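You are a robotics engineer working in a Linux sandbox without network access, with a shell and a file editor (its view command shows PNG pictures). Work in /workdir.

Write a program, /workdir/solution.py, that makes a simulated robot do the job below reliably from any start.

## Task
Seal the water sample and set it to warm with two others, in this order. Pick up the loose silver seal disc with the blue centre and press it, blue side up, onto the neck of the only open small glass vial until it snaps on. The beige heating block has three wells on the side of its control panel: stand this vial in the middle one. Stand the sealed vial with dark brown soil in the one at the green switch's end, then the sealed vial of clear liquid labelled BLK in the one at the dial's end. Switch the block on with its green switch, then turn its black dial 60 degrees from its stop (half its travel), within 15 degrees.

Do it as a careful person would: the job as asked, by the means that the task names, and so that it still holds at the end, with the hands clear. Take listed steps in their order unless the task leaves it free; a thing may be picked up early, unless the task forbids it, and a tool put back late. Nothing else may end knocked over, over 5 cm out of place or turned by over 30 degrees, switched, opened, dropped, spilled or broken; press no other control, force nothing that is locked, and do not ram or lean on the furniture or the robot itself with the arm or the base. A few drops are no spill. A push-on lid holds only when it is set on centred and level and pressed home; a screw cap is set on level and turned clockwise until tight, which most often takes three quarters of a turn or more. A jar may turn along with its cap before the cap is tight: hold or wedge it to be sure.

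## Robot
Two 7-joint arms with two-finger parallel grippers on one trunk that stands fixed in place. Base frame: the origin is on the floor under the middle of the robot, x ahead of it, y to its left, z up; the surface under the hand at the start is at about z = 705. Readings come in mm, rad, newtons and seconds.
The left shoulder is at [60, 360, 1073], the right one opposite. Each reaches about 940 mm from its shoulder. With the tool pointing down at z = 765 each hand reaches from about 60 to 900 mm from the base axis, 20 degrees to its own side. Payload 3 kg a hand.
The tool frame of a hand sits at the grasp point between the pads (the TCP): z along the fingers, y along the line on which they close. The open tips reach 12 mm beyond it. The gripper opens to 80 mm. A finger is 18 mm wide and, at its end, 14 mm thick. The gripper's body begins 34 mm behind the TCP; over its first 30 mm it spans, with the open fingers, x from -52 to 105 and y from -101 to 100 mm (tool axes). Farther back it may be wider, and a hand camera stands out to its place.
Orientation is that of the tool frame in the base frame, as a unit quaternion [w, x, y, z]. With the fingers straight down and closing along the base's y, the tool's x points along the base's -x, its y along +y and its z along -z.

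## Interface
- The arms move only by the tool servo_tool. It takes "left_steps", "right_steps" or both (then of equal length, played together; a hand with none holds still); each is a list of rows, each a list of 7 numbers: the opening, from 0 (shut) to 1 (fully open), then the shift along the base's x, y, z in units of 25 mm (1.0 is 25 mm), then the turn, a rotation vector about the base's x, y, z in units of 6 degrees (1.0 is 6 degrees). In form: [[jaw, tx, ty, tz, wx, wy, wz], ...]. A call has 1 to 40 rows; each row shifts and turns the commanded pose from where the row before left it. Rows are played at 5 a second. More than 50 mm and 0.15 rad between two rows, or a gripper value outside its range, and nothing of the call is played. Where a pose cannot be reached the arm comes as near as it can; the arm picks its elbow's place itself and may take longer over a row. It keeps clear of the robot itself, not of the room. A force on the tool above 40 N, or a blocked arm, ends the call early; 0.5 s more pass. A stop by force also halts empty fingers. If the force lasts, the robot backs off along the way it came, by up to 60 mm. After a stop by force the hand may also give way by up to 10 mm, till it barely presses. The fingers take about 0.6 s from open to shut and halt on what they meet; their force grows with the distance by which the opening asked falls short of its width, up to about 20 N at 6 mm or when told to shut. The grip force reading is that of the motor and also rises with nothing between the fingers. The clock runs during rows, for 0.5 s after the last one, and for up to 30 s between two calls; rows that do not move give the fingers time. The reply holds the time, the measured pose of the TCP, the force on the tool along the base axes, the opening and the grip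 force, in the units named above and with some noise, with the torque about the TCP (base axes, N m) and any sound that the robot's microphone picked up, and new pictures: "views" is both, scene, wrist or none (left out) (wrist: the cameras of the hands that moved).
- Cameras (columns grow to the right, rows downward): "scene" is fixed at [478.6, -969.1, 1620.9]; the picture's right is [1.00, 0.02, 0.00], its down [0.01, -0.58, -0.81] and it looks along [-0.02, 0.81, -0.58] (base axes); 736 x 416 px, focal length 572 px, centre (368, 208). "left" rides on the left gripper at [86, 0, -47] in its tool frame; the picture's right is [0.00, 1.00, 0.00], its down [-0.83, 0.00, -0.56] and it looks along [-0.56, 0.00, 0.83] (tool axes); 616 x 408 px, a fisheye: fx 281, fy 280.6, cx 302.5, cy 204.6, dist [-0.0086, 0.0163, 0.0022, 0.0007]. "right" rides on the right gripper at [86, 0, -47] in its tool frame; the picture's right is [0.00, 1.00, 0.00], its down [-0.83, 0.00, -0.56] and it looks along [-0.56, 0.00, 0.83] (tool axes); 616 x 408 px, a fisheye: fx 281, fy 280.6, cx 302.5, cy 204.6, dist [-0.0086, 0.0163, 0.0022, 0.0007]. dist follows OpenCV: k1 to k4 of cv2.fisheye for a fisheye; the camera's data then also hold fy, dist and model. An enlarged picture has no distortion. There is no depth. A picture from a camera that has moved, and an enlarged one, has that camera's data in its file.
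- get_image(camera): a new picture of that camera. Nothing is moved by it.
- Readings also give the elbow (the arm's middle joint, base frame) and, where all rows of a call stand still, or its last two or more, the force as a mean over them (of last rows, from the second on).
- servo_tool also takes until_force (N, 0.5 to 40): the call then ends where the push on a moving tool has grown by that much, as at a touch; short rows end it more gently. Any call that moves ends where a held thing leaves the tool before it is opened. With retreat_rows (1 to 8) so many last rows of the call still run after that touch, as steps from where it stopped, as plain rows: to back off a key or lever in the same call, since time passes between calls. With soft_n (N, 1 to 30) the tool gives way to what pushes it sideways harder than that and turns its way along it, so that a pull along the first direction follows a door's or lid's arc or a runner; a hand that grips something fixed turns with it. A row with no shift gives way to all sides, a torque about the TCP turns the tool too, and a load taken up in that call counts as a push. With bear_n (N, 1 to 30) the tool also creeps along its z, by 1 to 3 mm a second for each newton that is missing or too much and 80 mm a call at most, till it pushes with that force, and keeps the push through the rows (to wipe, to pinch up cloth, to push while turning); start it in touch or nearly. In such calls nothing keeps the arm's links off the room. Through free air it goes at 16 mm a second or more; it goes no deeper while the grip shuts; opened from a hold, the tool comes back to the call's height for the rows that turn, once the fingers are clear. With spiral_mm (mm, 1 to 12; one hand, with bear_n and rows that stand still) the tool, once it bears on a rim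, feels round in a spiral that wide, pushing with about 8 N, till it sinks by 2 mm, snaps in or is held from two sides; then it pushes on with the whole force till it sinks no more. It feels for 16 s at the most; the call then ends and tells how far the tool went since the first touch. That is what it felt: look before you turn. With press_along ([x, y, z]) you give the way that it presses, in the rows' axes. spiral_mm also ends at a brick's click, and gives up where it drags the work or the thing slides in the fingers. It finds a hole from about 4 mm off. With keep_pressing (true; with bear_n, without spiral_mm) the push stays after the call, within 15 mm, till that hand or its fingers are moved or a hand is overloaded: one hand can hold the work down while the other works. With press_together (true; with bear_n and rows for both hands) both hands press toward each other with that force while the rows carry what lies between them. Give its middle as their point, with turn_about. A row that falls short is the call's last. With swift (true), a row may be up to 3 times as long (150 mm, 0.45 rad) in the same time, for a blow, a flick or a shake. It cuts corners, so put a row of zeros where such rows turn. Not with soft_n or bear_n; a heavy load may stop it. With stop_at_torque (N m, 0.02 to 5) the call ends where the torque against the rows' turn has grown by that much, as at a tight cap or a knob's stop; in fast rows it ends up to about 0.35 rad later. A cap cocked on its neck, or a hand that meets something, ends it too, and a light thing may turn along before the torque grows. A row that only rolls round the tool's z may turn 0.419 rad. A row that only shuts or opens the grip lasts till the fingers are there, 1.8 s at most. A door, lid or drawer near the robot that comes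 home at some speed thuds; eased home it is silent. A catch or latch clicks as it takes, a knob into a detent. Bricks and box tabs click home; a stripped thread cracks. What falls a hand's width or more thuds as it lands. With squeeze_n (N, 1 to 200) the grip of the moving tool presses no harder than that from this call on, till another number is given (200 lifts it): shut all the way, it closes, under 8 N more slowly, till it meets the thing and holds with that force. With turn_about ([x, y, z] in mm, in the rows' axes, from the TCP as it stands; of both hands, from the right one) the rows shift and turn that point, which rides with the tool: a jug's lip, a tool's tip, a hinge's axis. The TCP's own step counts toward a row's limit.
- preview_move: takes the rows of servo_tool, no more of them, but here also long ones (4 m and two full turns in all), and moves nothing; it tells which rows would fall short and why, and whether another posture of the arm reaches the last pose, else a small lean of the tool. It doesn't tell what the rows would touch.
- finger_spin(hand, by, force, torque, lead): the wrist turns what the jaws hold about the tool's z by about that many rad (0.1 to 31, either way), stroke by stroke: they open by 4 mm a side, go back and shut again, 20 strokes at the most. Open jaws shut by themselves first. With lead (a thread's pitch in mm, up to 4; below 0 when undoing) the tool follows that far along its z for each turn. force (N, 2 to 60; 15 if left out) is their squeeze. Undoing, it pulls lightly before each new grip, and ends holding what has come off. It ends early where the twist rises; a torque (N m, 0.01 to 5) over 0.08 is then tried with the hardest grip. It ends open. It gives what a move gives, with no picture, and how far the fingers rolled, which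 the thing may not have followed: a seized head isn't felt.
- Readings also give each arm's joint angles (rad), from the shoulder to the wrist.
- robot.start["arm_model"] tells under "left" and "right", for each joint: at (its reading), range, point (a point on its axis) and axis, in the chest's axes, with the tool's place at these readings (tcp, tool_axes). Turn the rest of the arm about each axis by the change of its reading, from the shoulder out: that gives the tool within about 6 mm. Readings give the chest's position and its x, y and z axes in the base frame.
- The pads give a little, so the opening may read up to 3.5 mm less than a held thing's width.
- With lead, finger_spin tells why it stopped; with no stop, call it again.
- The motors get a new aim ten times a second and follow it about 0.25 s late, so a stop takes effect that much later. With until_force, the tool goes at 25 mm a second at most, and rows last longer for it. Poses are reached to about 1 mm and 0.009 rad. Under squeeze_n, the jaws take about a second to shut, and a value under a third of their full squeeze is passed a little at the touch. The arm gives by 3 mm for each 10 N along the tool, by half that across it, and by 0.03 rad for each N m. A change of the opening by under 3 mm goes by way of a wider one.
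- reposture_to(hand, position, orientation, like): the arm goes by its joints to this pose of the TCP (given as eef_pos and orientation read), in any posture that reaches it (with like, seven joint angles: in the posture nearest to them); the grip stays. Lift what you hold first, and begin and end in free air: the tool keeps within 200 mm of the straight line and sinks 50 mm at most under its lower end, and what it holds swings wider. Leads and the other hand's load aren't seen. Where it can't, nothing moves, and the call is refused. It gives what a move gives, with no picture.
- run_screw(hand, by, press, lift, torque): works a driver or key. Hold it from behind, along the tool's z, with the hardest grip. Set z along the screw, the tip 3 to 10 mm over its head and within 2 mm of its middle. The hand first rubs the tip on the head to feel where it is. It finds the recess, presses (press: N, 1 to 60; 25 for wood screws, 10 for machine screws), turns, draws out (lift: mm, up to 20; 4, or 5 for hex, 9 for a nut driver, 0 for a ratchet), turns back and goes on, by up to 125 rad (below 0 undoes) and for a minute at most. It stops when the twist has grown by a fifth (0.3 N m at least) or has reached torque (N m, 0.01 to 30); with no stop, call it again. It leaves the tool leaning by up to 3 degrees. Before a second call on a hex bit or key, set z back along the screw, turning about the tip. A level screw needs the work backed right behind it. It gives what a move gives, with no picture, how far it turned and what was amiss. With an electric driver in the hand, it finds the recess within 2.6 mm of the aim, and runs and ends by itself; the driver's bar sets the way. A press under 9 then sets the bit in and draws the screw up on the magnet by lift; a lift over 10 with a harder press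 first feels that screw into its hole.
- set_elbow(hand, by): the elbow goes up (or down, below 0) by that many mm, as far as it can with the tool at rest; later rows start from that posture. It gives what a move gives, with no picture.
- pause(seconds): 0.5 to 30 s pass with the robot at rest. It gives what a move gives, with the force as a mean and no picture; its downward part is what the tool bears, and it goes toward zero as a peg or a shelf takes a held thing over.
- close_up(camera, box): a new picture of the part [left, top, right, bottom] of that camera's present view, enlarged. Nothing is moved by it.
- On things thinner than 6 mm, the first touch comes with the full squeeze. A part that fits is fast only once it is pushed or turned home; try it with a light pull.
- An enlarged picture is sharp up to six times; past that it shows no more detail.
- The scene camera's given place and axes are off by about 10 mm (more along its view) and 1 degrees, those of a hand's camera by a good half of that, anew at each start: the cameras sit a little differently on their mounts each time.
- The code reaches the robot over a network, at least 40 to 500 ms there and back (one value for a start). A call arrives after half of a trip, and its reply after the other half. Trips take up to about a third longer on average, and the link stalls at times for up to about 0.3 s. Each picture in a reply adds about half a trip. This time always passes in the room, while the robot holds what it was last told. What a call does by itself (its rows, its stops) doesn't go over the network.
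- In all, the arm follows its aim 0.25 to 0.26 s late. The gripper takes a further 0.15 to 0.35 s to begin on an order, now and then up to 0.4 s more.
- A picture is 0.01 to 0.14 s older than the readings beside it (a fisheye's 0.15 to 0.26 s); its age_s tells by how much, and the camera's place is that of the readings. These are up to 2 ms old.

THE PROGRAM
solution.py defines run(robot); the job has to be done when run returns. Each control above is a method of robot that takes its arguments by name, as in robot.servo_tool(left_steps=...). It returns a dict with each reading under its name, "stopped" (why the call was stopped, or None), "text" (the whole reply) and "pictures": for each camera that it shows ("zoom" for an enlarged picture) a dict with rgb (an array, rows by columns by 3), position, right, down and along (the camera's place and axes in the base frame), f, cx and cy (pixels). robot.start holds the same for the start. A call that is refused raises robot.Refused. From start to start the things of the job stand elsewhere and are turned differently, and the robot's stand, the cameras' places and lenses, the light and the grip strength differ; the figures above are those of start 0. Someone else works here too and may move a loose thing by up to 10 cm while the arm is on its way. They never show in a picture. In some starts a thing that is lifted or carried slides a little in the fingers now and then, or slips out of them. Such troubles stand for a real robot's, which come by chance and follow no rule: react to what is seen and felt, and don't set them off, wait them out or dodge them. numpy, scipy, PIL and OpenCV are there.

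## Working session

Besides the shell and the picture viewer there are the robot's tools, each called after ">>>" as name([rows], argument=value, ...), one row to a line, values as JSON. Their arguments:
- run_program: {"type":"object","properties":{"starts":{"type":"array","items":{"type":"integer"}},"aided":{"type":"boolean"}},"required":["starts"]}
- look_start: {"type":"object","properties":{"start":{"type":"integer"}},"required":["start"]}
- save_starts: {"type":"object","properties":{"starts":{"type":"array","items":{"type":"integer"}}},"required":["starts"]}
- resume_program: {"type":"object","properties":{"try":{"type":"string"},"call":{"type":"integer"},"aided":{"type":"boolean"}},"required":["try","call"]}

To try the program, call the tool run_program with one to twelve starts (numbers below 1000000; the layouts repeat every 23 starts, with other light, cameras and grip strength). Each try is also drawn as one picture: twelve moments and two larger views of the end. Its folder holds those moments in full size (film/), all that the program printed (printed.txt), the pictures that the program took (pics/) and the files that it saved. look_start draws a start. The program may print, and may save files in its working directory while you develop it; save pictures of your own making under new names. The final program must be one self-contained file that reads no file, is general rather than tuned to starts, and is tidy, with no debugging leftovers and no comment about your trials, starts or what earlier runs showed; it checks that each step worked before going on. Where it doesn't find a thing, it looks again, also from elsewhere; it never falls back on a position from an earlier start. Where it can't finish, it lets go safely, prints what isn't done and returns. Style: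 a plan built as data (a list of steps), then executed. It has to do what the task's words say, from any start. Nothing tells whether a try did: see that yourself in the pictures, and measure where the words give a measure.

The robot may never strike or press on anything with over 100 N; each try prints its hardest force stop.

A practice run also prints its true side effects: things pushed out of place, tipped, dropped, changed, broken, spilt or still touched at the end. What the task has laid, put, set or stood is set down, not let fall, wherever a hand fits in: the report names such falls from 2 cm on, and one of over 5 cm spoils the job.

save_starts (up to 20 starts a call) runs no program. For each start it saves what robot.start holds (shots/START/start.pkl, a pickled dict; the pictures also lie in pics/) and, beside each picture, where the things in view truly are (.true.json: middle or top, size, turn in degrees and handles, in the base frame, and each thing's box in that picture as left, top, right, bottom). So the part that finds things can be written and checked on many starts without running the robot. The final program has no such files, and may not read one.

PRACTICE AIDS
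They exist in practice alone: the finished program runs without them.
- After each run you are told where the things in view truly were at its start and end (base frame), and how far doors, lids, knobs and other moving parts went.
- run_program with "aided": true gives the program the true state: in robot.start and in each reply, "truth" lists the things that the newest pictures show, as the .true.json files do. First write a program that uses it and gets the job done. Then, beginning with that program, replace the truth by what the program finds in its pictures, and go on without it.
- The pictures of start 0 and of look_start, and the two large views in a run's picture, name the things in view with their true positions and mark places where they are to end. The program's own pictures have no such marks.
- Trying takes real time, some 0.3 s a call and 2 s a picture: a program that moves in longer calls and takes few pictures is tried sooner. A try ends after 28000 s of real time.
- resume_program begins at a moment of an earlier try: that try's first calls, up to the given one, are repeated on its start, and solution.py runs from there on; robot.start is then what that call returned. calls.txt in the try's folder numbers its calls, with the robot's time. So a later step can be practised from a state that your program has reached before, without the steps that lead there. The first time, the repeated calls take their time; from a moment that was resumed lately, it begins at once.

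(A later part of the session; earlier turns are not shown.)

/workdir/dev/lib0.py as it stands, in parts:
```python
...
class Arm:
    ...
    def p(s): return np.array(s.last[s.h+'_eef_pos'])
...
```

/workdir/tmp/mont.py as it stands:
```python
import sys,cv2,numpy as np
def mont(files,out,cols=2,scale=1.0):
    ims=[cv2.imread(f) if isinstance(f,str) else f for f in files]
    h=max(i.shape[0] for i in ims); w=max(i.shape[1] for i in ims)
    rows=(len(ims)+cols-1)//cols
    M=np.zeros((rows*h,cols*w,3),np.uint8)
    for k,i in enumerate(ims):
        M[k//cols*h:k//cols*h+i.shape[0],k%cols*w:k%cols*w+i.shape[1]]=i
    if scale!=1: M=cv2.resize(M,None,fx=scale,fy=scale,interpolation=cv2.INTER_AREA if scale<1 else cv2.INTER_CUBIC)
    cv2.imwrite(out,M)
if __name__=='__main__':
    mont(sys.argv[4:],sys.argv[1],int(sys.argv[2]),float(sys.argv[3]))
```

View /workdir/tmp/a.png

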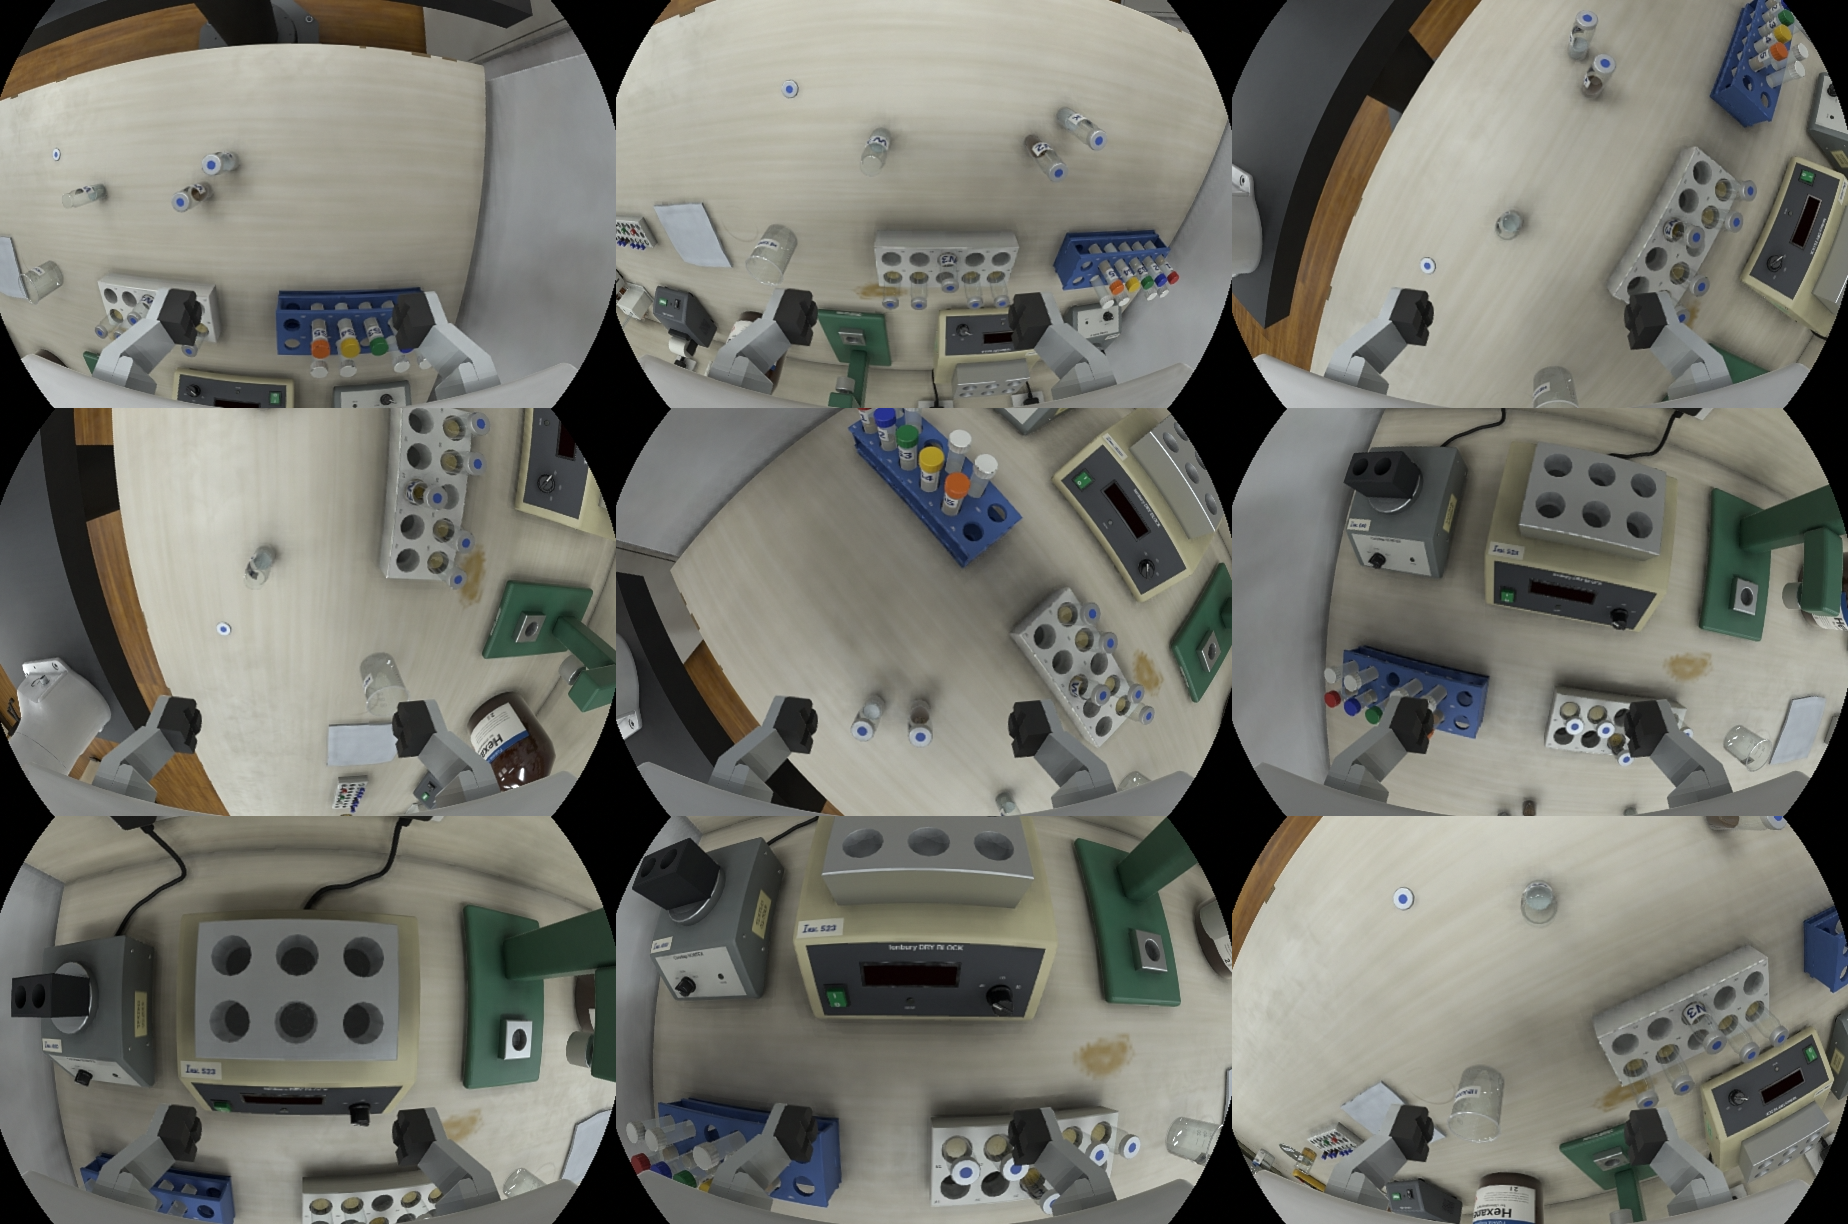

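View /workdir/tmp/b.png

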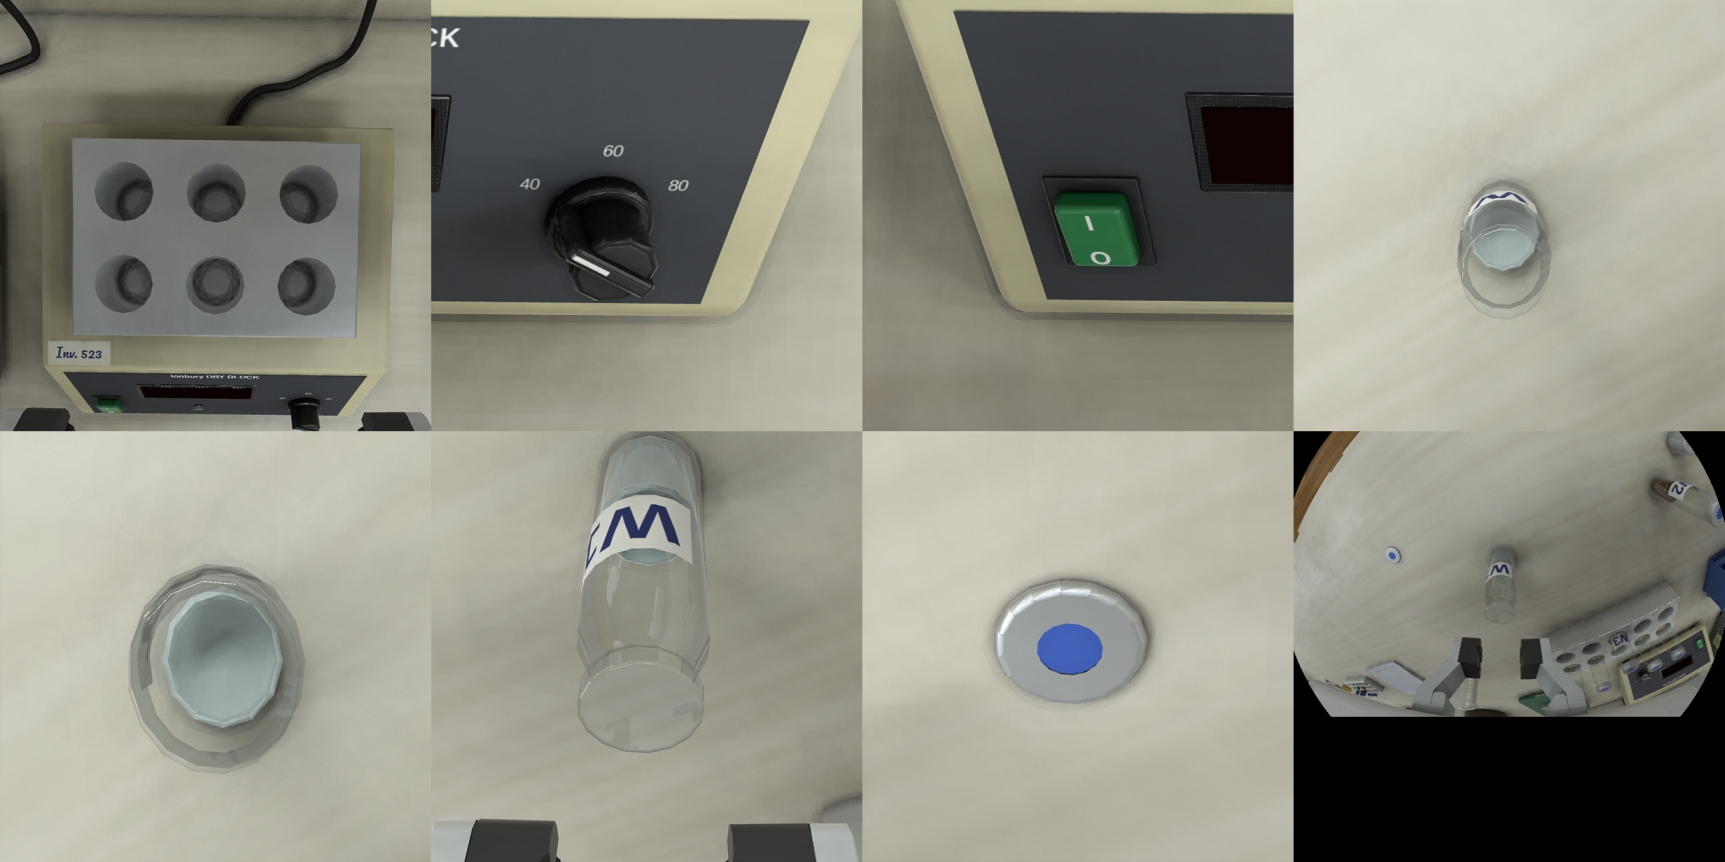

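>>> run_program(starts=[1,3,4,7,13,15,18], aided=true)

```text
start 1: the program ran to its end; ended at 44 s after 36 calls; force stops 0; side effects: none; picture: runs/012_start1/film.png
truly, at the start (base frame, mm): uncrimped water vial middle [430.0, -70.0, 742.0], turned -90.0 degrees; middle front block well top [831.0, 110.0, 791.0], turned -90.0 degrees; uncrimped soil vial middle [430.0, 100.0, 742.0], turned -90.0 degrees; left front block well top [831.0, 152.0, 791.0], turned -90.0 degrees; blank headspace vial middle [530.0, 158.0, 743.0], turned -168.0 degrees; right front block well top [831.0, 68.0, 791.0], turned -90.0 degrees; heating block switch middle [744.0, 182.0, 747.0], turned to -7.0 degrees (shut -7.0, open 7.0); block temperature dial middle [742.0, 50.0, 752.0], turned to 0.0 degrees (shut 0.0, open 120.0); crimper lever middle [861.0, -178.0, 1029.0], turned to -0.0 degrees (shut 0.0, open 60.0); yellow tube cap middle [584.0, 274.0, 803.0], turned -84.0 degrees; dispenser plunger middle [870.0, -380.0, 1007.0], slid to -0.0 (shut 0.0, open 28.0); crimper jaw middle [810.0, -150.0, 838.0], slid to -0.0 (shut 0.0, open 27.0); crimp cap middle [430.0, 100.0, 782.0], turned -90.0 degrees; solvent beaker middle [580.0, -230.0, 741.0], turned -90.0 degrees; orange-capped sample tube middle [584.0, 242.0, 759.0], turned -100.0 degrees; yellow-capped sample tube middle [584.0, 274.0, 757.0], turned -84.0 degrees
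truly, at the end (base frame, mm): uncrimped water vial middle [430.0, -70.0, 742.0], turned -90.0 degrees; middle front block well top [831.0, 110.0, 791.0], turned -90.0 degrees; uncrimped soil vial middle [430.0, 100.0, 742.0], turned -90.0 degrees; left front block well top [831.0, 152.0, 791.0], turned -90.0 degrees; blank headspace vial middle [530.0, 158.0, 743.0], turned -168.0 degrees; right front block well top [831.0, 68.0, 791.0], turned -90.0 degrees; heating block switch middle [744.0, 182.0, 747.0], turned to -7.0 degrees (shut -7.0, open 7.0); block temperature dial middle [742.0, 50.0, 752.0], turned to 0.0 degrees (shut 0.0, open 120.0); crimp cap middle [370.0, -170.0, 706.0], turned -90.0 degrees; solvent beaker middle [580.0, -230.0, 741.0], turned -90.0 degrees; crimp cap middle [430.0, 100.0, 782.0], turned -90.0 degrees; headspace vial middle [618.0, -62.0, 747.0], turned -107.0 degrees; crimped oil vial middle [582.0, 10.0, 747.0], turned -104.0 degrees; headspace vial middle [618.0, -26.0, 747.0], turned -94.0 degrees; headspace rack middle [600.0, 10.0, 722.0], turned -90.0 degrees; headspace vial middle [618.0, 46.0, 747.0], turned -68.0 degrees
truly, parts that move: heating block switch turns from -7 (shut) to 7 (open) degrees: -7 at the start, -7 to -7 on the way, -7 at the end; block temperature dial turns from 0 (shut) to 120 (open) degrees: 0 at the start, 0 to 0 on the way, 0 at the end; crimper lever turns from 0 (shut) to 60 (open) degrees: -0 at the start, -0 to -0 on the way, -0 at the end; dispenser plunger slides from 0 (shut) to 28 (open) mm: -0 at the start, -0 to -0 on the way, -0 at the end; crimper jaw slides from 0 (shut) to 27 (open) mm: -0 at the start, -0 to -0 on the way, -0 at the end
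   err [ 0.  -0.7 -2.1] [ 0.11 -0.11  0.  ]

start 3: the program ran to its end; ended at 37 s after 36 calls; force stops 0; side effects: none; picture: runs/012_start3/film.png
truly, at the start (base frame, mm): uncrimped water vial middle [380.0, -20.0, 742.0], turned -90.0 degrees; middle front block well top [781.0, 160.0, 791.0], turned -90.0 degrees; uncrimped soil vial middle [380.0, 150.0, 742.0], turned -90.0 degrees; left front block well top [781.0, 202.0, 791.0], turned -90.0 degrees; blank headspace vial middle [425.0, 277.0, 743.0], turned -160.0 degrees; right front block well top [781.0, 118.0, 791.0], turned -90.0 degrees; heating block switch middle [694.0, 232.0, 747.0], turned to -7.0 degrees (shut -7.0, open 7.0); block temperature dial middle [692.0, 100.0, 752.0], turned to 0.0 degrees (shut 0.0, open 120.0); crimper lever middle [811.0, -128.0, 1029.0], turned to -0.0 degrees (shut 0.0, open 60.0); yellow tube cap middle [534.0, 324.0, 803.0], turned -84.0 degrees; dispenser plunger middle [820.0, -330.0, 1007.0], slid to -0.0 (shut 0.0, open 28.0); orange-capped sample tube middle [534.0, 292.0, 759.0], turned -100.0 degrees; yellow-capped sample tube middle [534.0, 324.0, 757.0], turned -84.0 degrees; green-capped sample tube middle [534.0, 356.0, 759.0], turned -71.0 degrees; empty tube middle [566.0, 292.0, 759.0], turned -96.0 degrees; empty tube middle [566.0, 324.0, 759.0], turned -76.0 degrees
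truly, at the end (base frame, mm): uncrimped water vial middle [380.0, -20.0, 742.0], turned -90.0 degrees; middle front block well top [781.0, 160.0, 791.0], turned -90.0 degrees; uncrimped soil vial middle [380.0, 150.0, 742.0], turned -90.0 degrees; left front block well top [781.0, 202.0, 791.0], turned -90.0 degrees; blank headspace vial middle [425.0, 277.0, 743.0], turned -160.0 degrees; right front block well top [781.0, 118.0, 791.0], turned -90.0 degrees; heating block switch middle [694.0, 232.0, 747.0], turned to -7.0 degrees (shut -7.0, open 7.0); block temperature dial middle [692.0, 100.0, 752.0], turned to 0.0 degrees (shut 0.0, open 120.0); crimp cap middle [320.0, -120.0, 706.0], turned -90.0 degrees; solvent beaker middle [530.0, -180.0, 741.0], turned -90.0 degrees; crimp cap middle [380.0, 150.0, 782.0], turned -90.0 degrees; headspace vial middle [568.0, -12.0, 747.0], turned -107.0 degrees; crimped oil vial middle [532.0, 60.0, 747.0], turned -104.0 degrees; headspace vial middle [568.0, 24.0, 747.0], turned -94.0 degrees; headspace rack middle [550.0, 60.0, 722.0], turned -90.0 degrees; headspace vial middle [568.0, 96.0, 747.0], turned -68.0 degrees
truly, parts that move: heating block switch turns from -7 (shut) to 7 (open) degrees: -7 at the start, -7 to -7 on the way, -7 at the end; block temperature dial turns from 0 (shut) to 120 (open) degrees: 0 at the start, 0 to 0 on the way, 0 at the end; crimper lever turns from 0 (shut) to 60 (open) degrees: -0 at the start, -0 to -0 on the way, -0 at the end; dispenser plunger slides from 0 (shut) to 28 (open) mm: -0 at the start, -0 to -0 on the way, -0 at the end; crimper jaw slides from 0 (shut) to 27 (open) mm: -0 at the start, -0 to -0 on the way, -0 at the end
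   err [-1.   0.3 -3. ] [ 0.11 -0.11  0.  ]

start 4: the program ran to its end; ended at 42 s after 36 calls; force stops 0; side effects: none; picture: runs/012_start4/film.png
truly, at the start (base frame, mm): uncrimped water vial middle [480.0, -120.0, 742.0], turned -90.0 degrees; middle front block well top [881.0, 60.0, 791.0], turned -90.0 degrees; uncrimped soil vial middle [480.0, 50.0, 742.0], turned -90.0 degrees; left front block well top [881.0, 102.0, 791.0], turned -90.0 degrees; blank headspace vial middle [430.0, 168.0, 743.0], turned 90.0 degrees; right front block well top [881.0, 18.0, 791.0], turned -90.0 degrees; heating block switch middle [794.0, 132.0, 747.0], turned to -7.0 degrees (shut -7.0, open 7.0); block temperature dial middle [792.0, 0.0, 752.0], turned to 0.0 degrees (shut 0.0, open 120.0); yellow tube cap middle [634.0, 224.0, 803.0], turned -84.0 degrees; solvent beaker middle [630.0, -280.0, 741.0], turned -90.0 degrees; headspace vial middle [668.0, -112.0, 747.0], turned -107.0 degrees; crimp cap middle [420.0, -220.0, 706.0], turned -90.0 degrees; crimped oil vial middle [632.0, -40.0, 747.0], turned -104.0 degrees; headspace vial middle [668.0, -76.0, 747.0], turned -94.0 degrees; crimp cap middle [480.0, 50.0, 782.0], turned -90.0 degrees; green-capped sample tube middle [634.0, 256.0, 759.0], turned -71.0 degrees
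truly, at the end (base frame, mm): uncrimped water vial middle [480.0, -120.0, 742.0], turned -90.0 degrees; middle front block well top [881.0, 60.0, 791.0], turned -90.0 degrees; uncrimped soil vial middle [480.0, 50.0, 742.0], turned -90.0 degrees; left front block well top [881.0, 102.0, 791.0], turned -90.0 degrees; blank headspace vial middle [430.0, 168.0, 743.0], turned 90.0 degrees; right front block well top [881.0, 18.0, 791.0], turned -90.0 degrees; heating block switch middle [794.0, 132.0, 747.0], turned to -7.0 degrees (shut -7.0, open 7.0); block temperature dial middle [792.0, 0.0, 752.0], turned to 0.0 degrees (shut 0.0, open 120.0); crimp cap middle [420.0, -220.0, 706.0], turned -90.0 degrees; solvent beaker middle [630.0, -280.0, 741.0], turned -90.0 degrees; crimp cap middle [480.0, 50.0, 782.0], turned -90.0 degrees; headspace vial middle [668.0, -112.0, 747.0], turned -107.0 degrees; crimped oil vial middle [632.0, -40.0, 747.0], turned -104.0 degrees; headspace vial middle [668.0, -76.0, 747.0], turned -94.0 degrees; headspace rack middle [650.0, -40.0, 722.0], turned -90.0 degrees; headspace vial middle [668.0, -4.0, 747.0], turned -68.0 degrees
truly, parts that move: heating block switch turns from -7 (shut) to 7 (open) degrees: -7 at the start, -7 to -7 on the way, -7 at the end; block temperature dial turns from 0 (shut) to 120 (open) degrees: 0 at the start, 0 to 0 on the way, 0 at the end; crimper jaw slides from 0 (shut) to 27 (open) mm: -0 at the start, -0 to -0 on the way, -0 at the end
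   err [-0.1 -0.4 -0.2] [ 0.11 -0.11  0.11]

start 7: the program ran to its end; ended at 46 s after 36 calls; force stops 0; side effects: none; picture: runs/012_start7/film.png
truly, at the start (base frame, mm): uncrimped water vial middle [430.0, -70.0, 742.0], turned -90.0 degrees; middle front block well top [831.0, 110.0, 791.0], turned -90.0 degrees; uncrimped soil vial middle [430.0, 100.0, 742.0], turned -90.0 degrees; left front block well top [831.0, 152.0, 791.0], turned -90.0 degrees; blank headspace vial middle [321.0, 149.0, 743.0], turned 6.0 degrees; right front block well top [831.0, 68.0, 791.0], turned -90.0 degrees; heating block switch middle [744.0, 182.0, 747.0], turned to -7.0 degrees (shut -7.0, open 7.0); block temperature dial middle [742.0, 50.0, 752.0], turned to 0.0 degrees (shut 0.0, open 120.0); crimper lever middle [861.0, -178.0, 1029.0], turned to -0.0 degrees (shut 0.0, open 60.0); yellow tube cap middle [584.0, 274.0, 803.0], turned -84.0 degrees; green-capped sample tube middle [584.0, 306.0, 759.0], turned -71.0 degrees; empty tube middle [616.0, 338.0, 759.0], turned -100.0 degrees; blue-capped sample tube middle [584.0, 338.0, 759.0], turned -108.0 degrees; empty tube middle [616.0, 274.0, 759.0], turned -76.0 degrees; empty tube middle [616.0, 370.0, 759.0], turned -87.0 degrees; red-capped sample tube middle [584.0, 370.0, 759.0], turned -108.0 degrees
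truly, at the end (base frame, mm): uncrimped water vial middle [430.0, -70.0, 742.0], turned -90.0 degrees; middle front block well top [831.0, 110.0, 791.0], turned -90.0 degrees; uncrimped soil vial middle [430.0, 100.0, 742.0], turned -90.0 degrees; left front block well top [831.0, 152.0, 791.0], turned -90.0 degrees; blank headspace vial middle [321.0, 149.0, 743.0], turned 6.0 degrees; right front block well top [831.0, 68.0, 791.0], turned -90.0 degrees; heating block switch middle [744.0, 182.0, 747.0], turned to -7.0 degrees (shut -7.0, open 7.0); block temperature dial middle [742.0, 50.0, 752.0], turned to 0.0 degrees (shut 0.0, open 120.0); crimp cap middle [370.0, -170.0, 706.0], turned -90.0 degrees; solvent beaker middle [580.0, -230.0, 741.0], turned -90.0 degrees; crimp cap middle [430.0, 100.0, 782.0], turned -90.0 degrees; headspace vial middle [618.0, -62.0, 747.0], turned -107.0 degrees; crimped oil vial middle [582.0, 10.0, 747.0], turned -104.0 degrees; headspace vial middle [618.0, -26.0, 747.0], turned -94.0 degrees; headspace rack middle [600.0, 10.0, 722.0], turned -90.0 degrees; headspace vial middle [618.0, 46.0, 747.0], turned -68.0 degrees
truly, parts that move: heating block switch turns from -7 (shut) to 7 (open) degrees: -7 at the start, -7 to -7 on the way, -7 at the end; block temperature dial turns from 0 (shut) to 120 (open) degrees: 0 at the start, 0 to 0 on the way, 0 at the end; crimper lever turns from 0 (shut) to 60 (open) degrees: -0 at the start, -0 to -0 on the way, -0 at the end; crimper jaw slides from 0 (shut) to 27 (open) mm: -0 at the start, -0 to -0 on the way, -0 at the end
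   err [ 0.  -0.5 -0.3] [ 0.23 -0.11  0.  ]

start 13: the program ran to its end; ended at 39 s after 36 calls; force stops 0; side effects: none; picture: runs/012_start13/film.png
truly, at the start (base frame, mm): uncrimped water vial middle [480.0, -70.0, 742.0], turned -90.0 degrees; middle front block well top [881.0, 110.0, 791.0], turned -90.0 degrees; uncrimped soil vial middle [480.0, 100.0, 742.0], turned -90.0 degrees; left front block well top [881.0, 152.0, 791.0], turned -90.0 degrees; blank headspace vial middle [463.0, 274.0, 743.0], turned 158.0 degrees; right front block well top [881.0, 68.0, 791.0], turned -90.0 degrees; heating block switch middle [794.0, 182.0, 747.0], turned to -7.0 degrees (shut -7.0, open 7.0); block temperature dial middle [792.0, 50.0, 752.0], turned to 0.0 degrees (shut 0.0, open 120.0); yellow tube cap middle [634.0, 274.0, 803.0], turned -84.0 degrees; crimp cap middle [480.0, 100.0, 782.0], turned -90.0 degrees; orange-capped sample tube middle [634.0, 242.0, 759.0], turned -100.0 degrees; yellow-capped sample tube middle [634.0, 274.0, 757.0], turned -84.0 degrees; green-capped sample tube middle [634.0, 306.0, 759.0], turned -71.0 degrees; blue-capped sample tube middle [634.0, 338.0, 759.0], turned -108.0 degrees; empty tube middle [666.0, 242.0, 759.0], turned -96.0 degrees; empty tube middle [666.0, 274.0, 759.0], turned -76.0 degrees
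truly, at the end (base frame, mm): uncrimped water vial middle [480.0, -70.0, 742.0], turned -90.0 degrees; middle front block well top [881.0, 110.0, 791.0], turned -90.0 degrees; uncrimped soil vial middle [480.0, 100.0, 742.0], turned -90.0 degrees; left front block well top [881.0, 152.0, 791.0], turned -90.0 degrees; blank headspace vial middle [463.0, 274.0, 743.0], turned 158.0 degrees; right front block well top [881.0, 68.0, 791.0], turned -90.0 degrees; heating block switch middle [794.0, 182.0, 747.0], turned to -7.0 degrees (shut -7.0, open 7.0); block temperature dial middle [792.0, 50.0, 752.0], turned to 0.0 degrees (shut 0.0, open 120.0); crimp cap middle [420.0, -170.0, 706.0], turned -90.0 degrees; solvent beaker middle [630.0, -230.0, 741.0], turned -90.0 degrees; crimp cap middle [480.0, 100.0, 782.0], turned -90.0 degrees; headspace vial middle [668.0, -62.0, 747.0], turned -107.0 degrees; crimped oil vial middle [632.0, 10.0, 747.0], turned -104.0 degrees; headspace vial middle [668.0, -26.0, 747.0], turned -94.0 degrees; headspace rack middle [650.0, 10.0, 722.0], turned -90.0 degrees; headspace vial middle [668.0, 46.0, 747.0], turned -68.0 degrees
truly, parts that move: heating block switch turns from -7 (shut) to 7 (open) degrees: -7 at the start, -7 to -7 on the way, -7 at the end; block temperature dial turns from 0 (shut) to 120 (open) degrees: 0 at the start, 0 to 0 on the way, 0 at the end; crimper jaw slides from 0 (shut) to 27 (open) mm: -0 at the start, -0 to -0 on the way, -0 at the end
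   err [0.7 0.8 0.5] [ 0.11 -0.11  0.  ]

start 15: the program ran to its end; ended at 37 s after 36 calls; force stops 0; side effects: none; picture: runs/012_start15/film.png
truly, at the start (base frame, mm): uncrimped water vial middle [480.0, -120.0, 742.0], turned -90.0 degrees; middle front block well top [881.0, 60.0, 791.0], turned -90.0 degrees; uncrimped soil vial middle [480.0, 50.0, 742.0], turned -90.0 degrees; left front block well top [881.0, 102.0, 791.0], turned -90.0 degrees; blank headspace vial middle [478.0, 265.0, 743.0], turned 11.0 degrees; right front block well top [881.0, 18.0, 791.0], turned -90.0 degrees; heating block switch middle [794.0, 132.0, 747.0], turned to -7.0 degrees (shut -7.0, open 7.0); block temperature dial middle [792.0, 0.0, 752.0], turned to 0.0 degrees (shut 0.0, open 120.0); yellow tube cap middle [634.0, 224.0, 803.0], turned -84.0 degrees; solvent beaker middle [630.0, -280.0, 741.0], turned -90.0 degrees; headspace vial middle [668.0, -112.0, 747.0], turned -107.0 degrees; headspace vial middle [668.0, -76.0, 747.0], turned -94.0 degrees; crimped oil vial middle [632.0, -40.0, 747.0], turned -104.0 degrees; green-capped sample tube middle [634.0, 256.0, 759.0], turned -71.0 degrees; crimp cap middle [420.0, -220.0, 706.0], turned -90.0 degrees; empty tube middle [666.0, 224.0, 759.0], turned -76.0 degrees
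truly, at the end (base frame, mm): uncrimped water vial middle [480.0, -120.0, 742.0], turned -90.0 degrees; middle front block well top [881.0, 60.0, 791.0], turned -90.0 degrees; uncrimped soil vial middle [480.0, 50.0, 742.0], turned -90.0 degrees; left front block well top [881.0, 102.0, 791.0], turned -90.0 degrees; blank headspace vial middle [478.0, 265.0, 743.0], turned 11.0 degrees; right front block well top [881.0, 18.0, 791.0], turned -90.0 degrees; heating block switch middle [794.0, 132.0, 747.0], turned to -7.0 degrees (shut -7.0, open 7.0); block temperature dial middle [792.0, 0.0, 752.0], turned to 0.0 degrees (shut 0.0, open 120.0); crimp cap middle [420.0, -220.0, 706.0], turned -90.0 degrees; solvent beaker middle [630.0, -280.0, 741.0], turned -90.0 degrees; crimp cap middle [480.0, 50.0, 782.0], turned -90.0 degrees; headspace vial middle [668.0, -112.0, 747.0], turned -107.0 degrees; crimped oil vial middle [632.0, -40.0, 747.0], turned -104.0 degrees; headspace vial middle [668.0, -76.0, 747.0], turned -94.0 degrees; headspace rack middle [650.0, -40.0, 722.0], turned -90.0 degrees; headspace vial middle [668.0, -4.0, 747.0], turned -68.0 degrees
truly, parts that move: heating block switch turns from -7 (shut) to 7 (open) degrees: -7 at the start, -7 to -7 on the way, -7 at the end; block temperature dial turns from 0 (shut) to 120 (open) degrees: 0 at the start, 0 to 0 on the way, 0 at the end; crimper jaw slides from 0 (shut) to 27 (open) mm: -0 at the start, -0 to -0 on the way, -0 at the end
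   err [ 0.4  2.4 -0.3] [ 0.23 -0.11  0.  ]

start 18: the program ran to its end; ended at 42 s after 36 calls; force stops 0; side effects: none; picture: runs/012_start18/film.png
truly, at the start (base frame, mm): uncrimped water vial middle [480.0, -70.0, 742.0], turned -90.0 degrees; middle front block well top [881.0, 110.0, 791.0], turned -90.0 degrees; uncrimped soil vial middle [480.0, 100.0, 742.0], turned -90.0 degrees; left front block well top [881.0, 152.0, 791.0], turned -90.0 degrees; blank headspace vial middle [553.0, 189.0, 743.0], turned 58.0 degrees; right front block well top [881.0, 68.0, 791.0], turned -90.0 degrees; heating block switch middle [794.0, 182.0, 747.0], turned to -7.0 degrees (shut -7.0, open 7.0); block temperature dial middle [792.0, 50.0, 752.0], turned to 0.0 degrees (shut 0.0, open 120.0); crimper lever middle [911.0, -178.0, 1029.0], turned to -0.0 degrees (shut 0.0, open 60.0); solvent beaker middle [630.0, -230.0, 741.0], turned -90.0 degrees; crimper jaw middle [860.0, -150.0, 838.0], slid to -0.0 (shut 0.0, open 27.0); yellow tube cap middle [634.0, 274.0, 803.0], turned -84.0 degrees; dispenser plunger middle [920.0, -380.0, 1007.0], slid to -0.0 (shut 0.0, open 28.0); headspace vial middle [668.0, -62.0, 747.0], turned -107.0 degrees; crimp cap middle [480.0, 100.0, 782.0], turned -90.0 degrees; headspace vial middle [668.0, -26.0, 747.0], turned -94.0 degrees
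truly, at the end (base frame, mm): uncrimped water vial middle [480.0, -70.0, 742.0], turned -90.0 degrees; middle front block well top [881.0, 110.0, 791.0], turned -90.0 degrees; uncrimped soil vial middle [480.0, 100.0, 742.0], turned -90.0 degrees; left front block well top [881.0, 152.0, 791.0], turned -90.0 degrees; blank headspace vial middle [553.0, 189.0, 743.0], turned 58.0 degrees; right front block well top [881.0, 68.0, 791.0], turned -90.0 degrees; heating block switch middle [794.0, 182.0, 747.0], turned to -7.0 degrees (shut -7.0, open 7.0); block temperature dial middle [792.0, 50.0, 752.0], turned to 0.0 degrees (shut 0.0, open 120.0); crimp cap middle [420.0, -170.0, 706.0], turned -90.0 degrees; solvent beaker middle [630.0, -230.0, 741.0], turned -90.0 degrees; crimp cap middle [480.0, 100.0, 782.0], turned -90.0 degrees; headspace vial middle [668.0, -62.0, 747.0], turned -107.0 degrees; crimped oil vial middle [632.0, 10.0, 747.0], turned -104.0 degrees; headspace vial middle [668.0, -26.0, 747.0], turned -94.0 degrees; headspace rack middle [650.0, 10.0, 722.0], turned -90.0 degrees; headspace vial middle [668.0, 46.0, 747.0], turned -68.0 degrees
truly, parts that move: heating block switch turns from -7 (shut) to 7 (open) degrees: -7 at the start, -7 to -7 on the way, -7 at the end; block temperature dial turns from 0 (shut) to 120 (open) degrees: 0 at the start, 0 to 0 on the way, 0 at the end; crimper lever turns from 0 (shut) to 60 (open) degrees: -0 at the start, -0 to -0 on the way, -0 at the end; crimper jaw slides from 0 (shut) to 27 (open) mm: -0 at the start, -0 to -0 on the way, -0 at the end; dispenser plunger slides from 0 (shut) to 28 (open) mm: -0 at the start, -0 to -0 on the way, -0 at the end
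   err [ 0.6 -0.8 -0.7] [ 0.23 -0.11  0.  ]
```

```bash
cd /workdir && ls runs && f=""; for s in 1 3 4 7 13 15 18; do f="$f runs/012_start$s/pics/006_left.png"; done; python3 tmp/mont.py tmp/a.png 3 1.0 $f runs/012_start15/pics/004_left.png runs/012_start7/pics/013_left.png; f=""; for s in 1 3 4 7 13 15 18; do f="$f runs/012_start$s/pics/031_zoom.png runs/012_start$s/pics/035_zoom.png"; done; python3 tmp/mont.py tmp/b.png 5 0.6 $f
```

```text
003_start0
004_start0
005_start0
006_start0
007_start0
008_start0
011_start9
012_start1
012_start13
012_start15
012_start18
012_start3
012_start4
012_start7[ WARN:0@0.094] global loadsave.cpp:275 findDecoder imread_('runs/012_start7/pics/013_left.png'): can't open/read file: check file path/integrity
Traceback (most recent call last):
  File "/workdir/tmp/mont.py", line 12, in <module>
    mont(sys.argv[4:],sys.argv[1],int(sys.argv[2]),float(sys.argv[3]))
    ~~~~^^^^^^^^^^^^^^^^^^^^^^^^^^^^^^^^^^^^^^^^^^^^^^^^^^^^^^^^^^^^^^
  File "/workdir/tmp/mont.py", line 4, in mont
    h=max(i.shape[0] for i in ims); w=max(i.shape[1] for i in ims)
  File "/workdir/tmp/mont.py", line 4, in <genexpr>
    h=max(i.shape[0] for i in ims); w=max(i.shape[1] for i in ims)
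          ^^^^^^^
AttributeError: 'NoneType' object has no attribute 'shape'
[ WARN:0@0.012] global loadsave.cpp:275 findDecoder imread_('runs/012_start1/pics/031_zoom.png'): can't open/read file: check file path/integrity
[ WARN:0@0.012] global loadsave.cpp:275 findDecoder imread_('runs/012_start1/pics/035_zoom.png'): can't open/read file: check file path/integrity
[ WARN:0@0.037] global loadsave.cpp:275 findDecoder imread_('runs/012_start4/pics/031_zoom.png'): can't open/read file: check file path/integrity
[ WARN:0@0.037] global loadsave.cpp:275 findDecoder imread_('runs/012_start4/pics/035_zoom.png'): can't open/read file: check file path/integrity
[ WARN:0@0.037] global loadsave.cpp:275 findDecoder imread_('runs/012_start7/pics/031_zoom.png'): can't open/read file: check file path/integrity
[ WARN:0@0.037] global loadsave.cpp:275 findDecoder imread_('runs/012_start7/pics/035_zoom.png'): can't open/read file: check file path/integrity
[ WARN:0@0.086] global loadsave.cpp:275 findDecoder imread_('runs/012_start18/pics/031_zoom.png'): can't open/read file: check file path/integrity
[ WARN:0@0.086] global loadsave.cpp:275 findDecoder imread_('runs/012_start18/pics/035_zoom.png'): can't open/read file: check file path/integrity
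Traceback (most recent call last):
  File "/workdir/tmp/mont.py", line 12, in <module>
    mont(sys.argv[4:],sys.argv[1],int(sys.argv[2]),float(sys.argv[3]))
    ~~~~^^^^^^^^^^^^^^^^^^^^^^^^^^^^^^^^^^^^^^^^^^^^^^^^^^^^^^^^^^^^^^
  File "/workdir/tmp/mont.py", line 4, in mont
    h=max(i.shape[0] for i in ims); w=max(i.shape[1] for i in ims)
  File "/workdir/tmp/mont.py", line 4, in <genexpr>
    h=max(i.shape[0] for i in ims); w=max(i.shape[1] for i in ims)
          ^^^^^^^
AttributeError: 'NoneType' object has no attribute 'shape'
```

View /workdir/tmp/a.png

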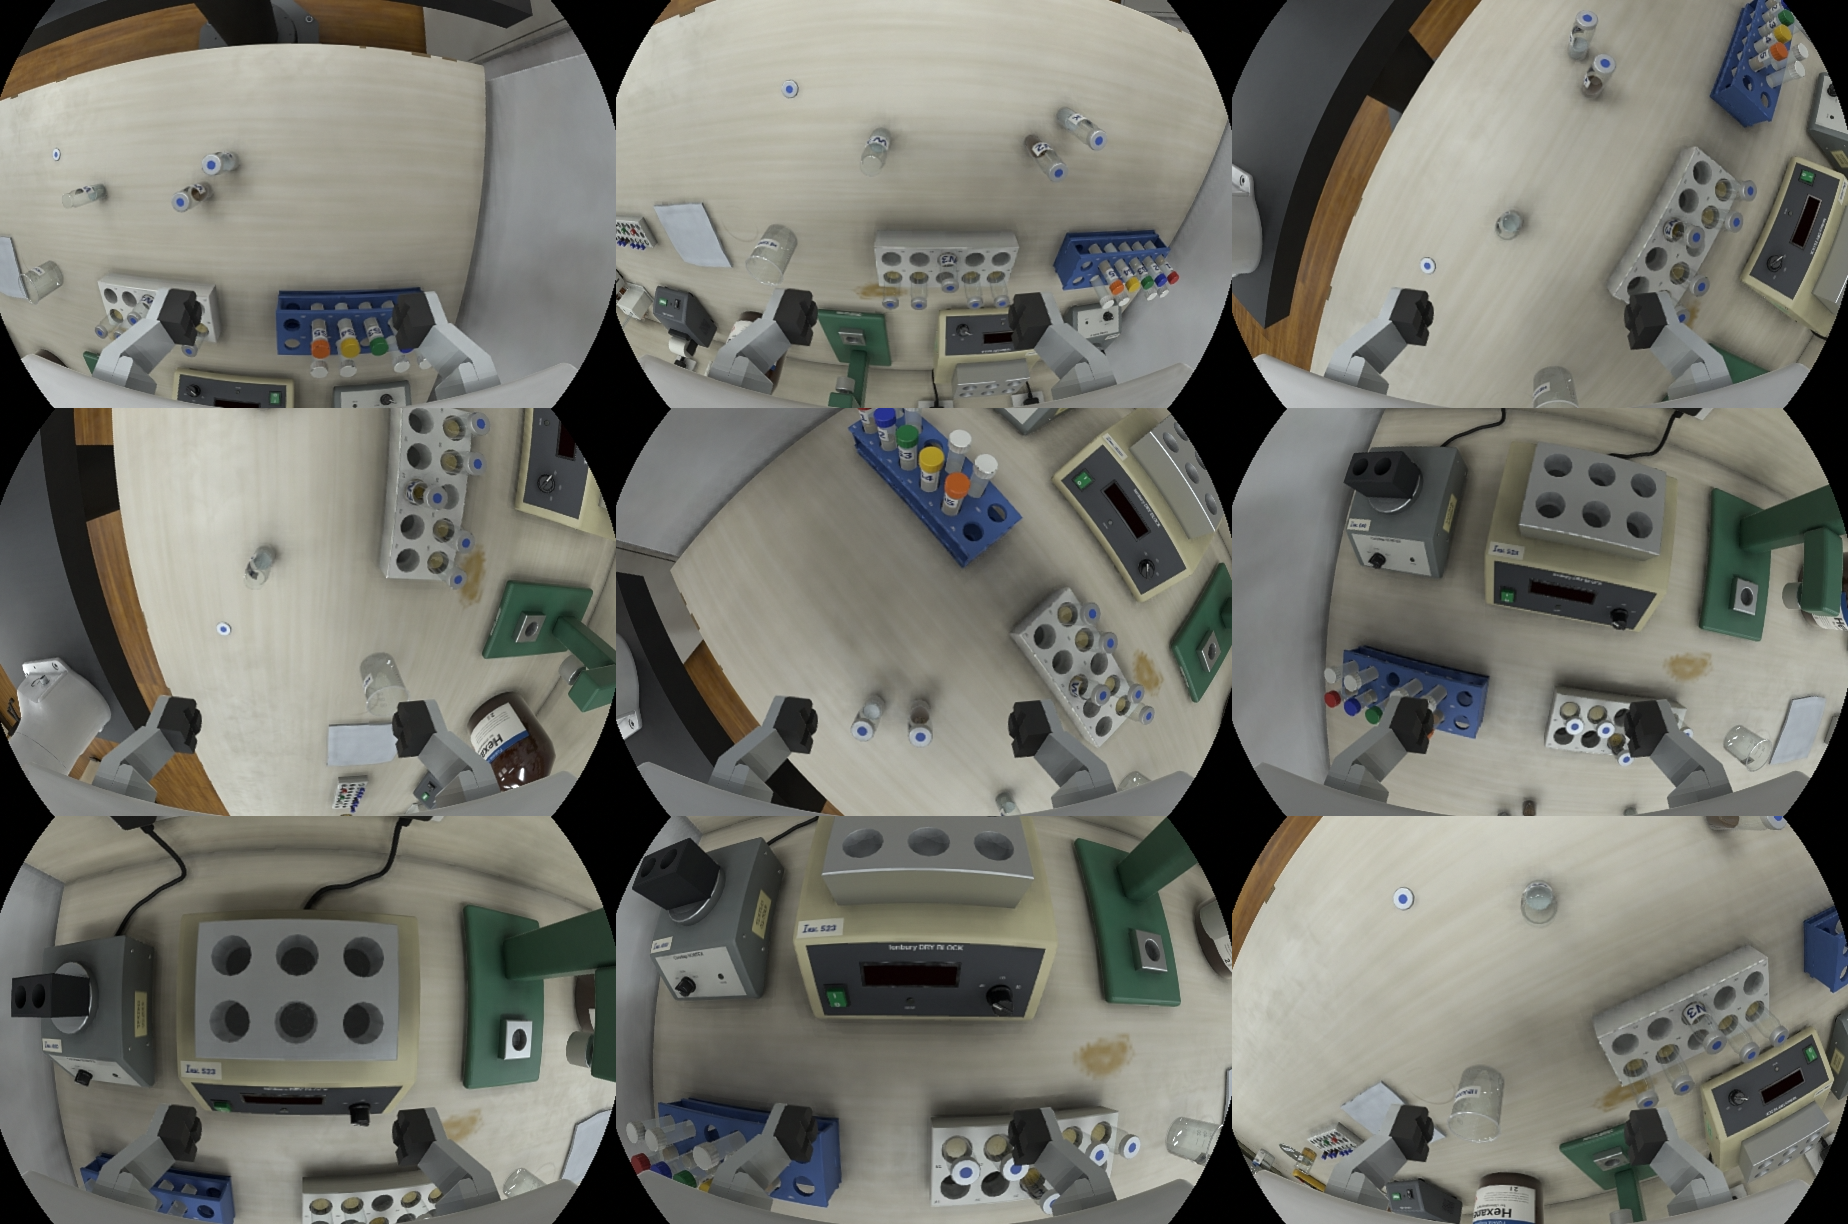

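View /workdir/tmp/b.png

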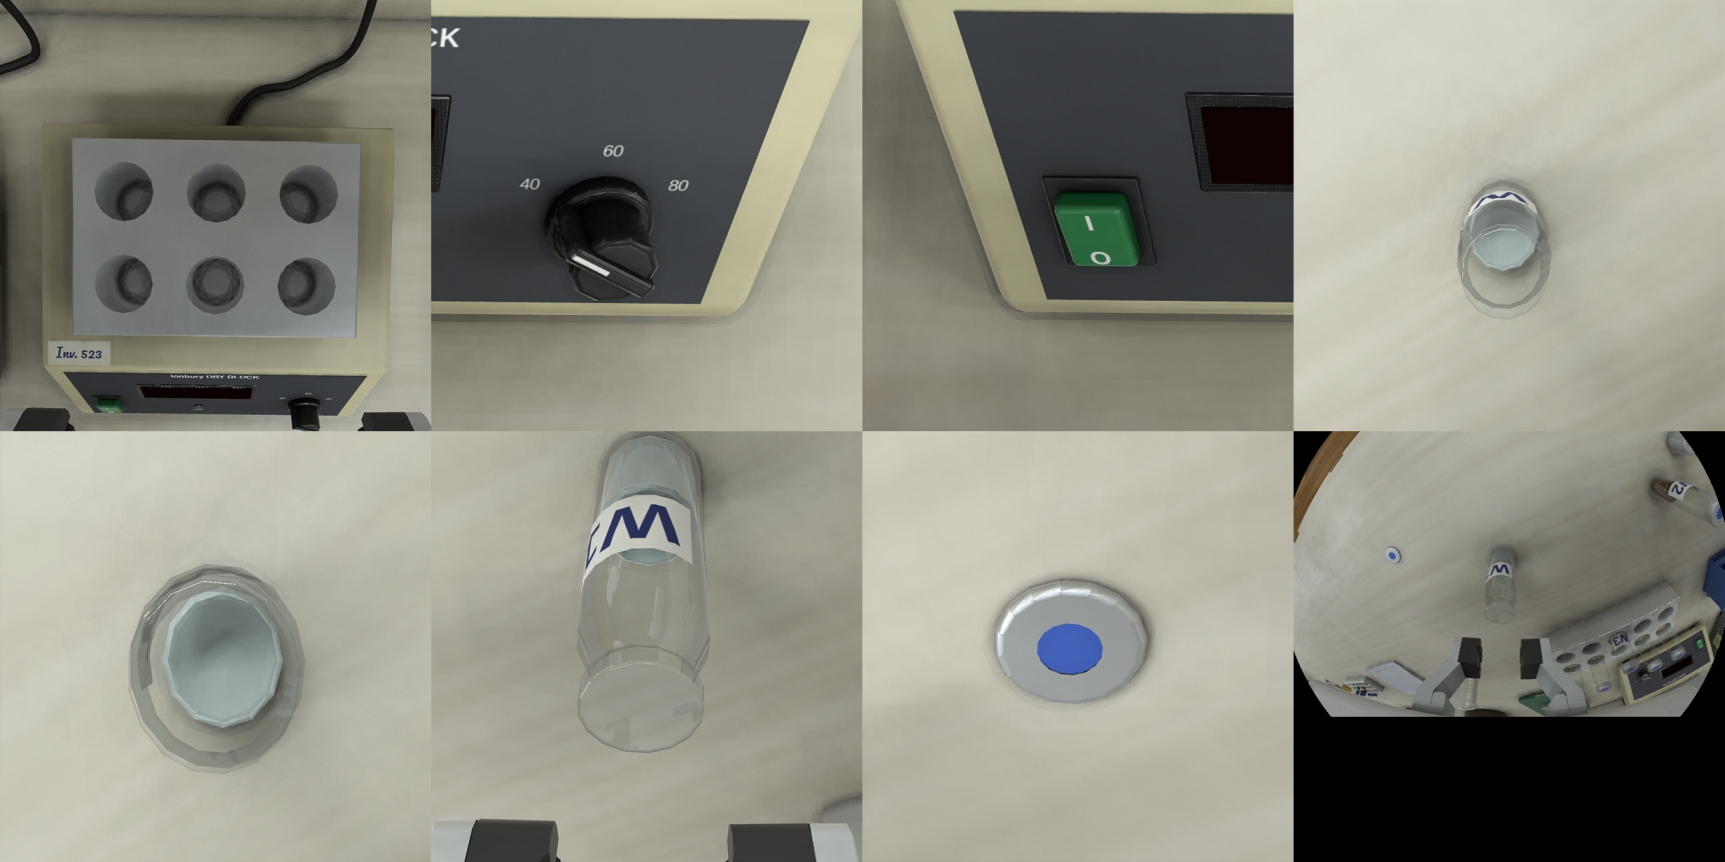

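```bash
cd /workdir && cat > tmp/data.py <<'E'
import pickle,glob,sys,numpy as np,cv2
sys.path.insert(0,'/workdir/tmp')
from mont import mont
RUNS=sorted(glob.glob('/workdir/runs/01[12]_start*'),key=lambda s:int(s.split('start')[1]))
def load(r): return pickle.load(open(r+'/log.pkl','rb'))
def pics(r,tag): return [e for e in load(r) if e['tag']==tag]
def bgr(e): return np.ascontiguousarray(np.asarray(e['pic']['rgb'])[...,::-1])
def tr(r):
    s=int(r.split('start')[1]);T={}
    for t in pickle.load(open(r+'/truth0.pkl','rb')): T.setdefault(t['name'],np.array(t.get('centre',t.get('top')),float))
    return T
E
cd tmp && python3 -c "
from data import *
mont([bgr(pics(r,'survey')[1]) for r in RUNS]+[bgr(pics(RUNS[-2],'survey')[0])],'a.png',3,0.9)
mont([bgr(pics(r,t)[0]) for t in ['vial_top_zoom','vial_side_zoom'] for r in RUNS],'b.png',4,0.6)
e=pics(RUNS[0],'survey')[0];print({k:v for k,v in e['pic'].items() if k!='rgb'}, e['reply'].keys())
for r in RUNS: p=pics(r,'survey')[0]['pic'];print(p['f'],p['fy'],p['cx'],p['cy'],p['dist'])
"
```

```text
{'position': array([ 382.2,  170. , 1027.8]), 'right': array([-3.0e-04,  1.0e+00,  1.1e-03]), 'down': array([9.776e-01, 1.000e-04, 2.106e-01]), 'along': array([ 0.2106,  0.0012, -0.9776]), 'f': 281.0, 'cx': 302.5, 'cy': 204.6, 'fy': 280.6, 'dist': array([-0.0086,  0.0163,  0.0022,  0.0007]), 'model': 'fisheye', 'age_s': 0.2} dict_keys(['stopped', 'text', 'taken', 'truth'])
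281.0 280.6 302.5 204.6 [-0.0086  0.0163  0.0022  0.0007]
281.0 280.6 302.5 204.6 [-0.0086  0.0163  0.0022  0.0007]
281.0 280.6 302.5 204.6 [-0.0086  0.0163  0.0022  0.0007]
281.0 280.6 302.5 204.6 [-0.0086  0.0163  0.0022  0.0007]
281.0 280.6 302.5 204.6 [-0.0086  0.0163  0.0022  0.0007]
281.0 280.6 302.5 204.6 [-0.0086  0.0163  0.0022  0.0007]
281.0 280.6 302.5 204.6 [-0.0086  0.0163  0.0022  0.0007]
281.0 280.6 302.5 204.6 [-0.0086  0.0163  0.0022  0.0007]
```

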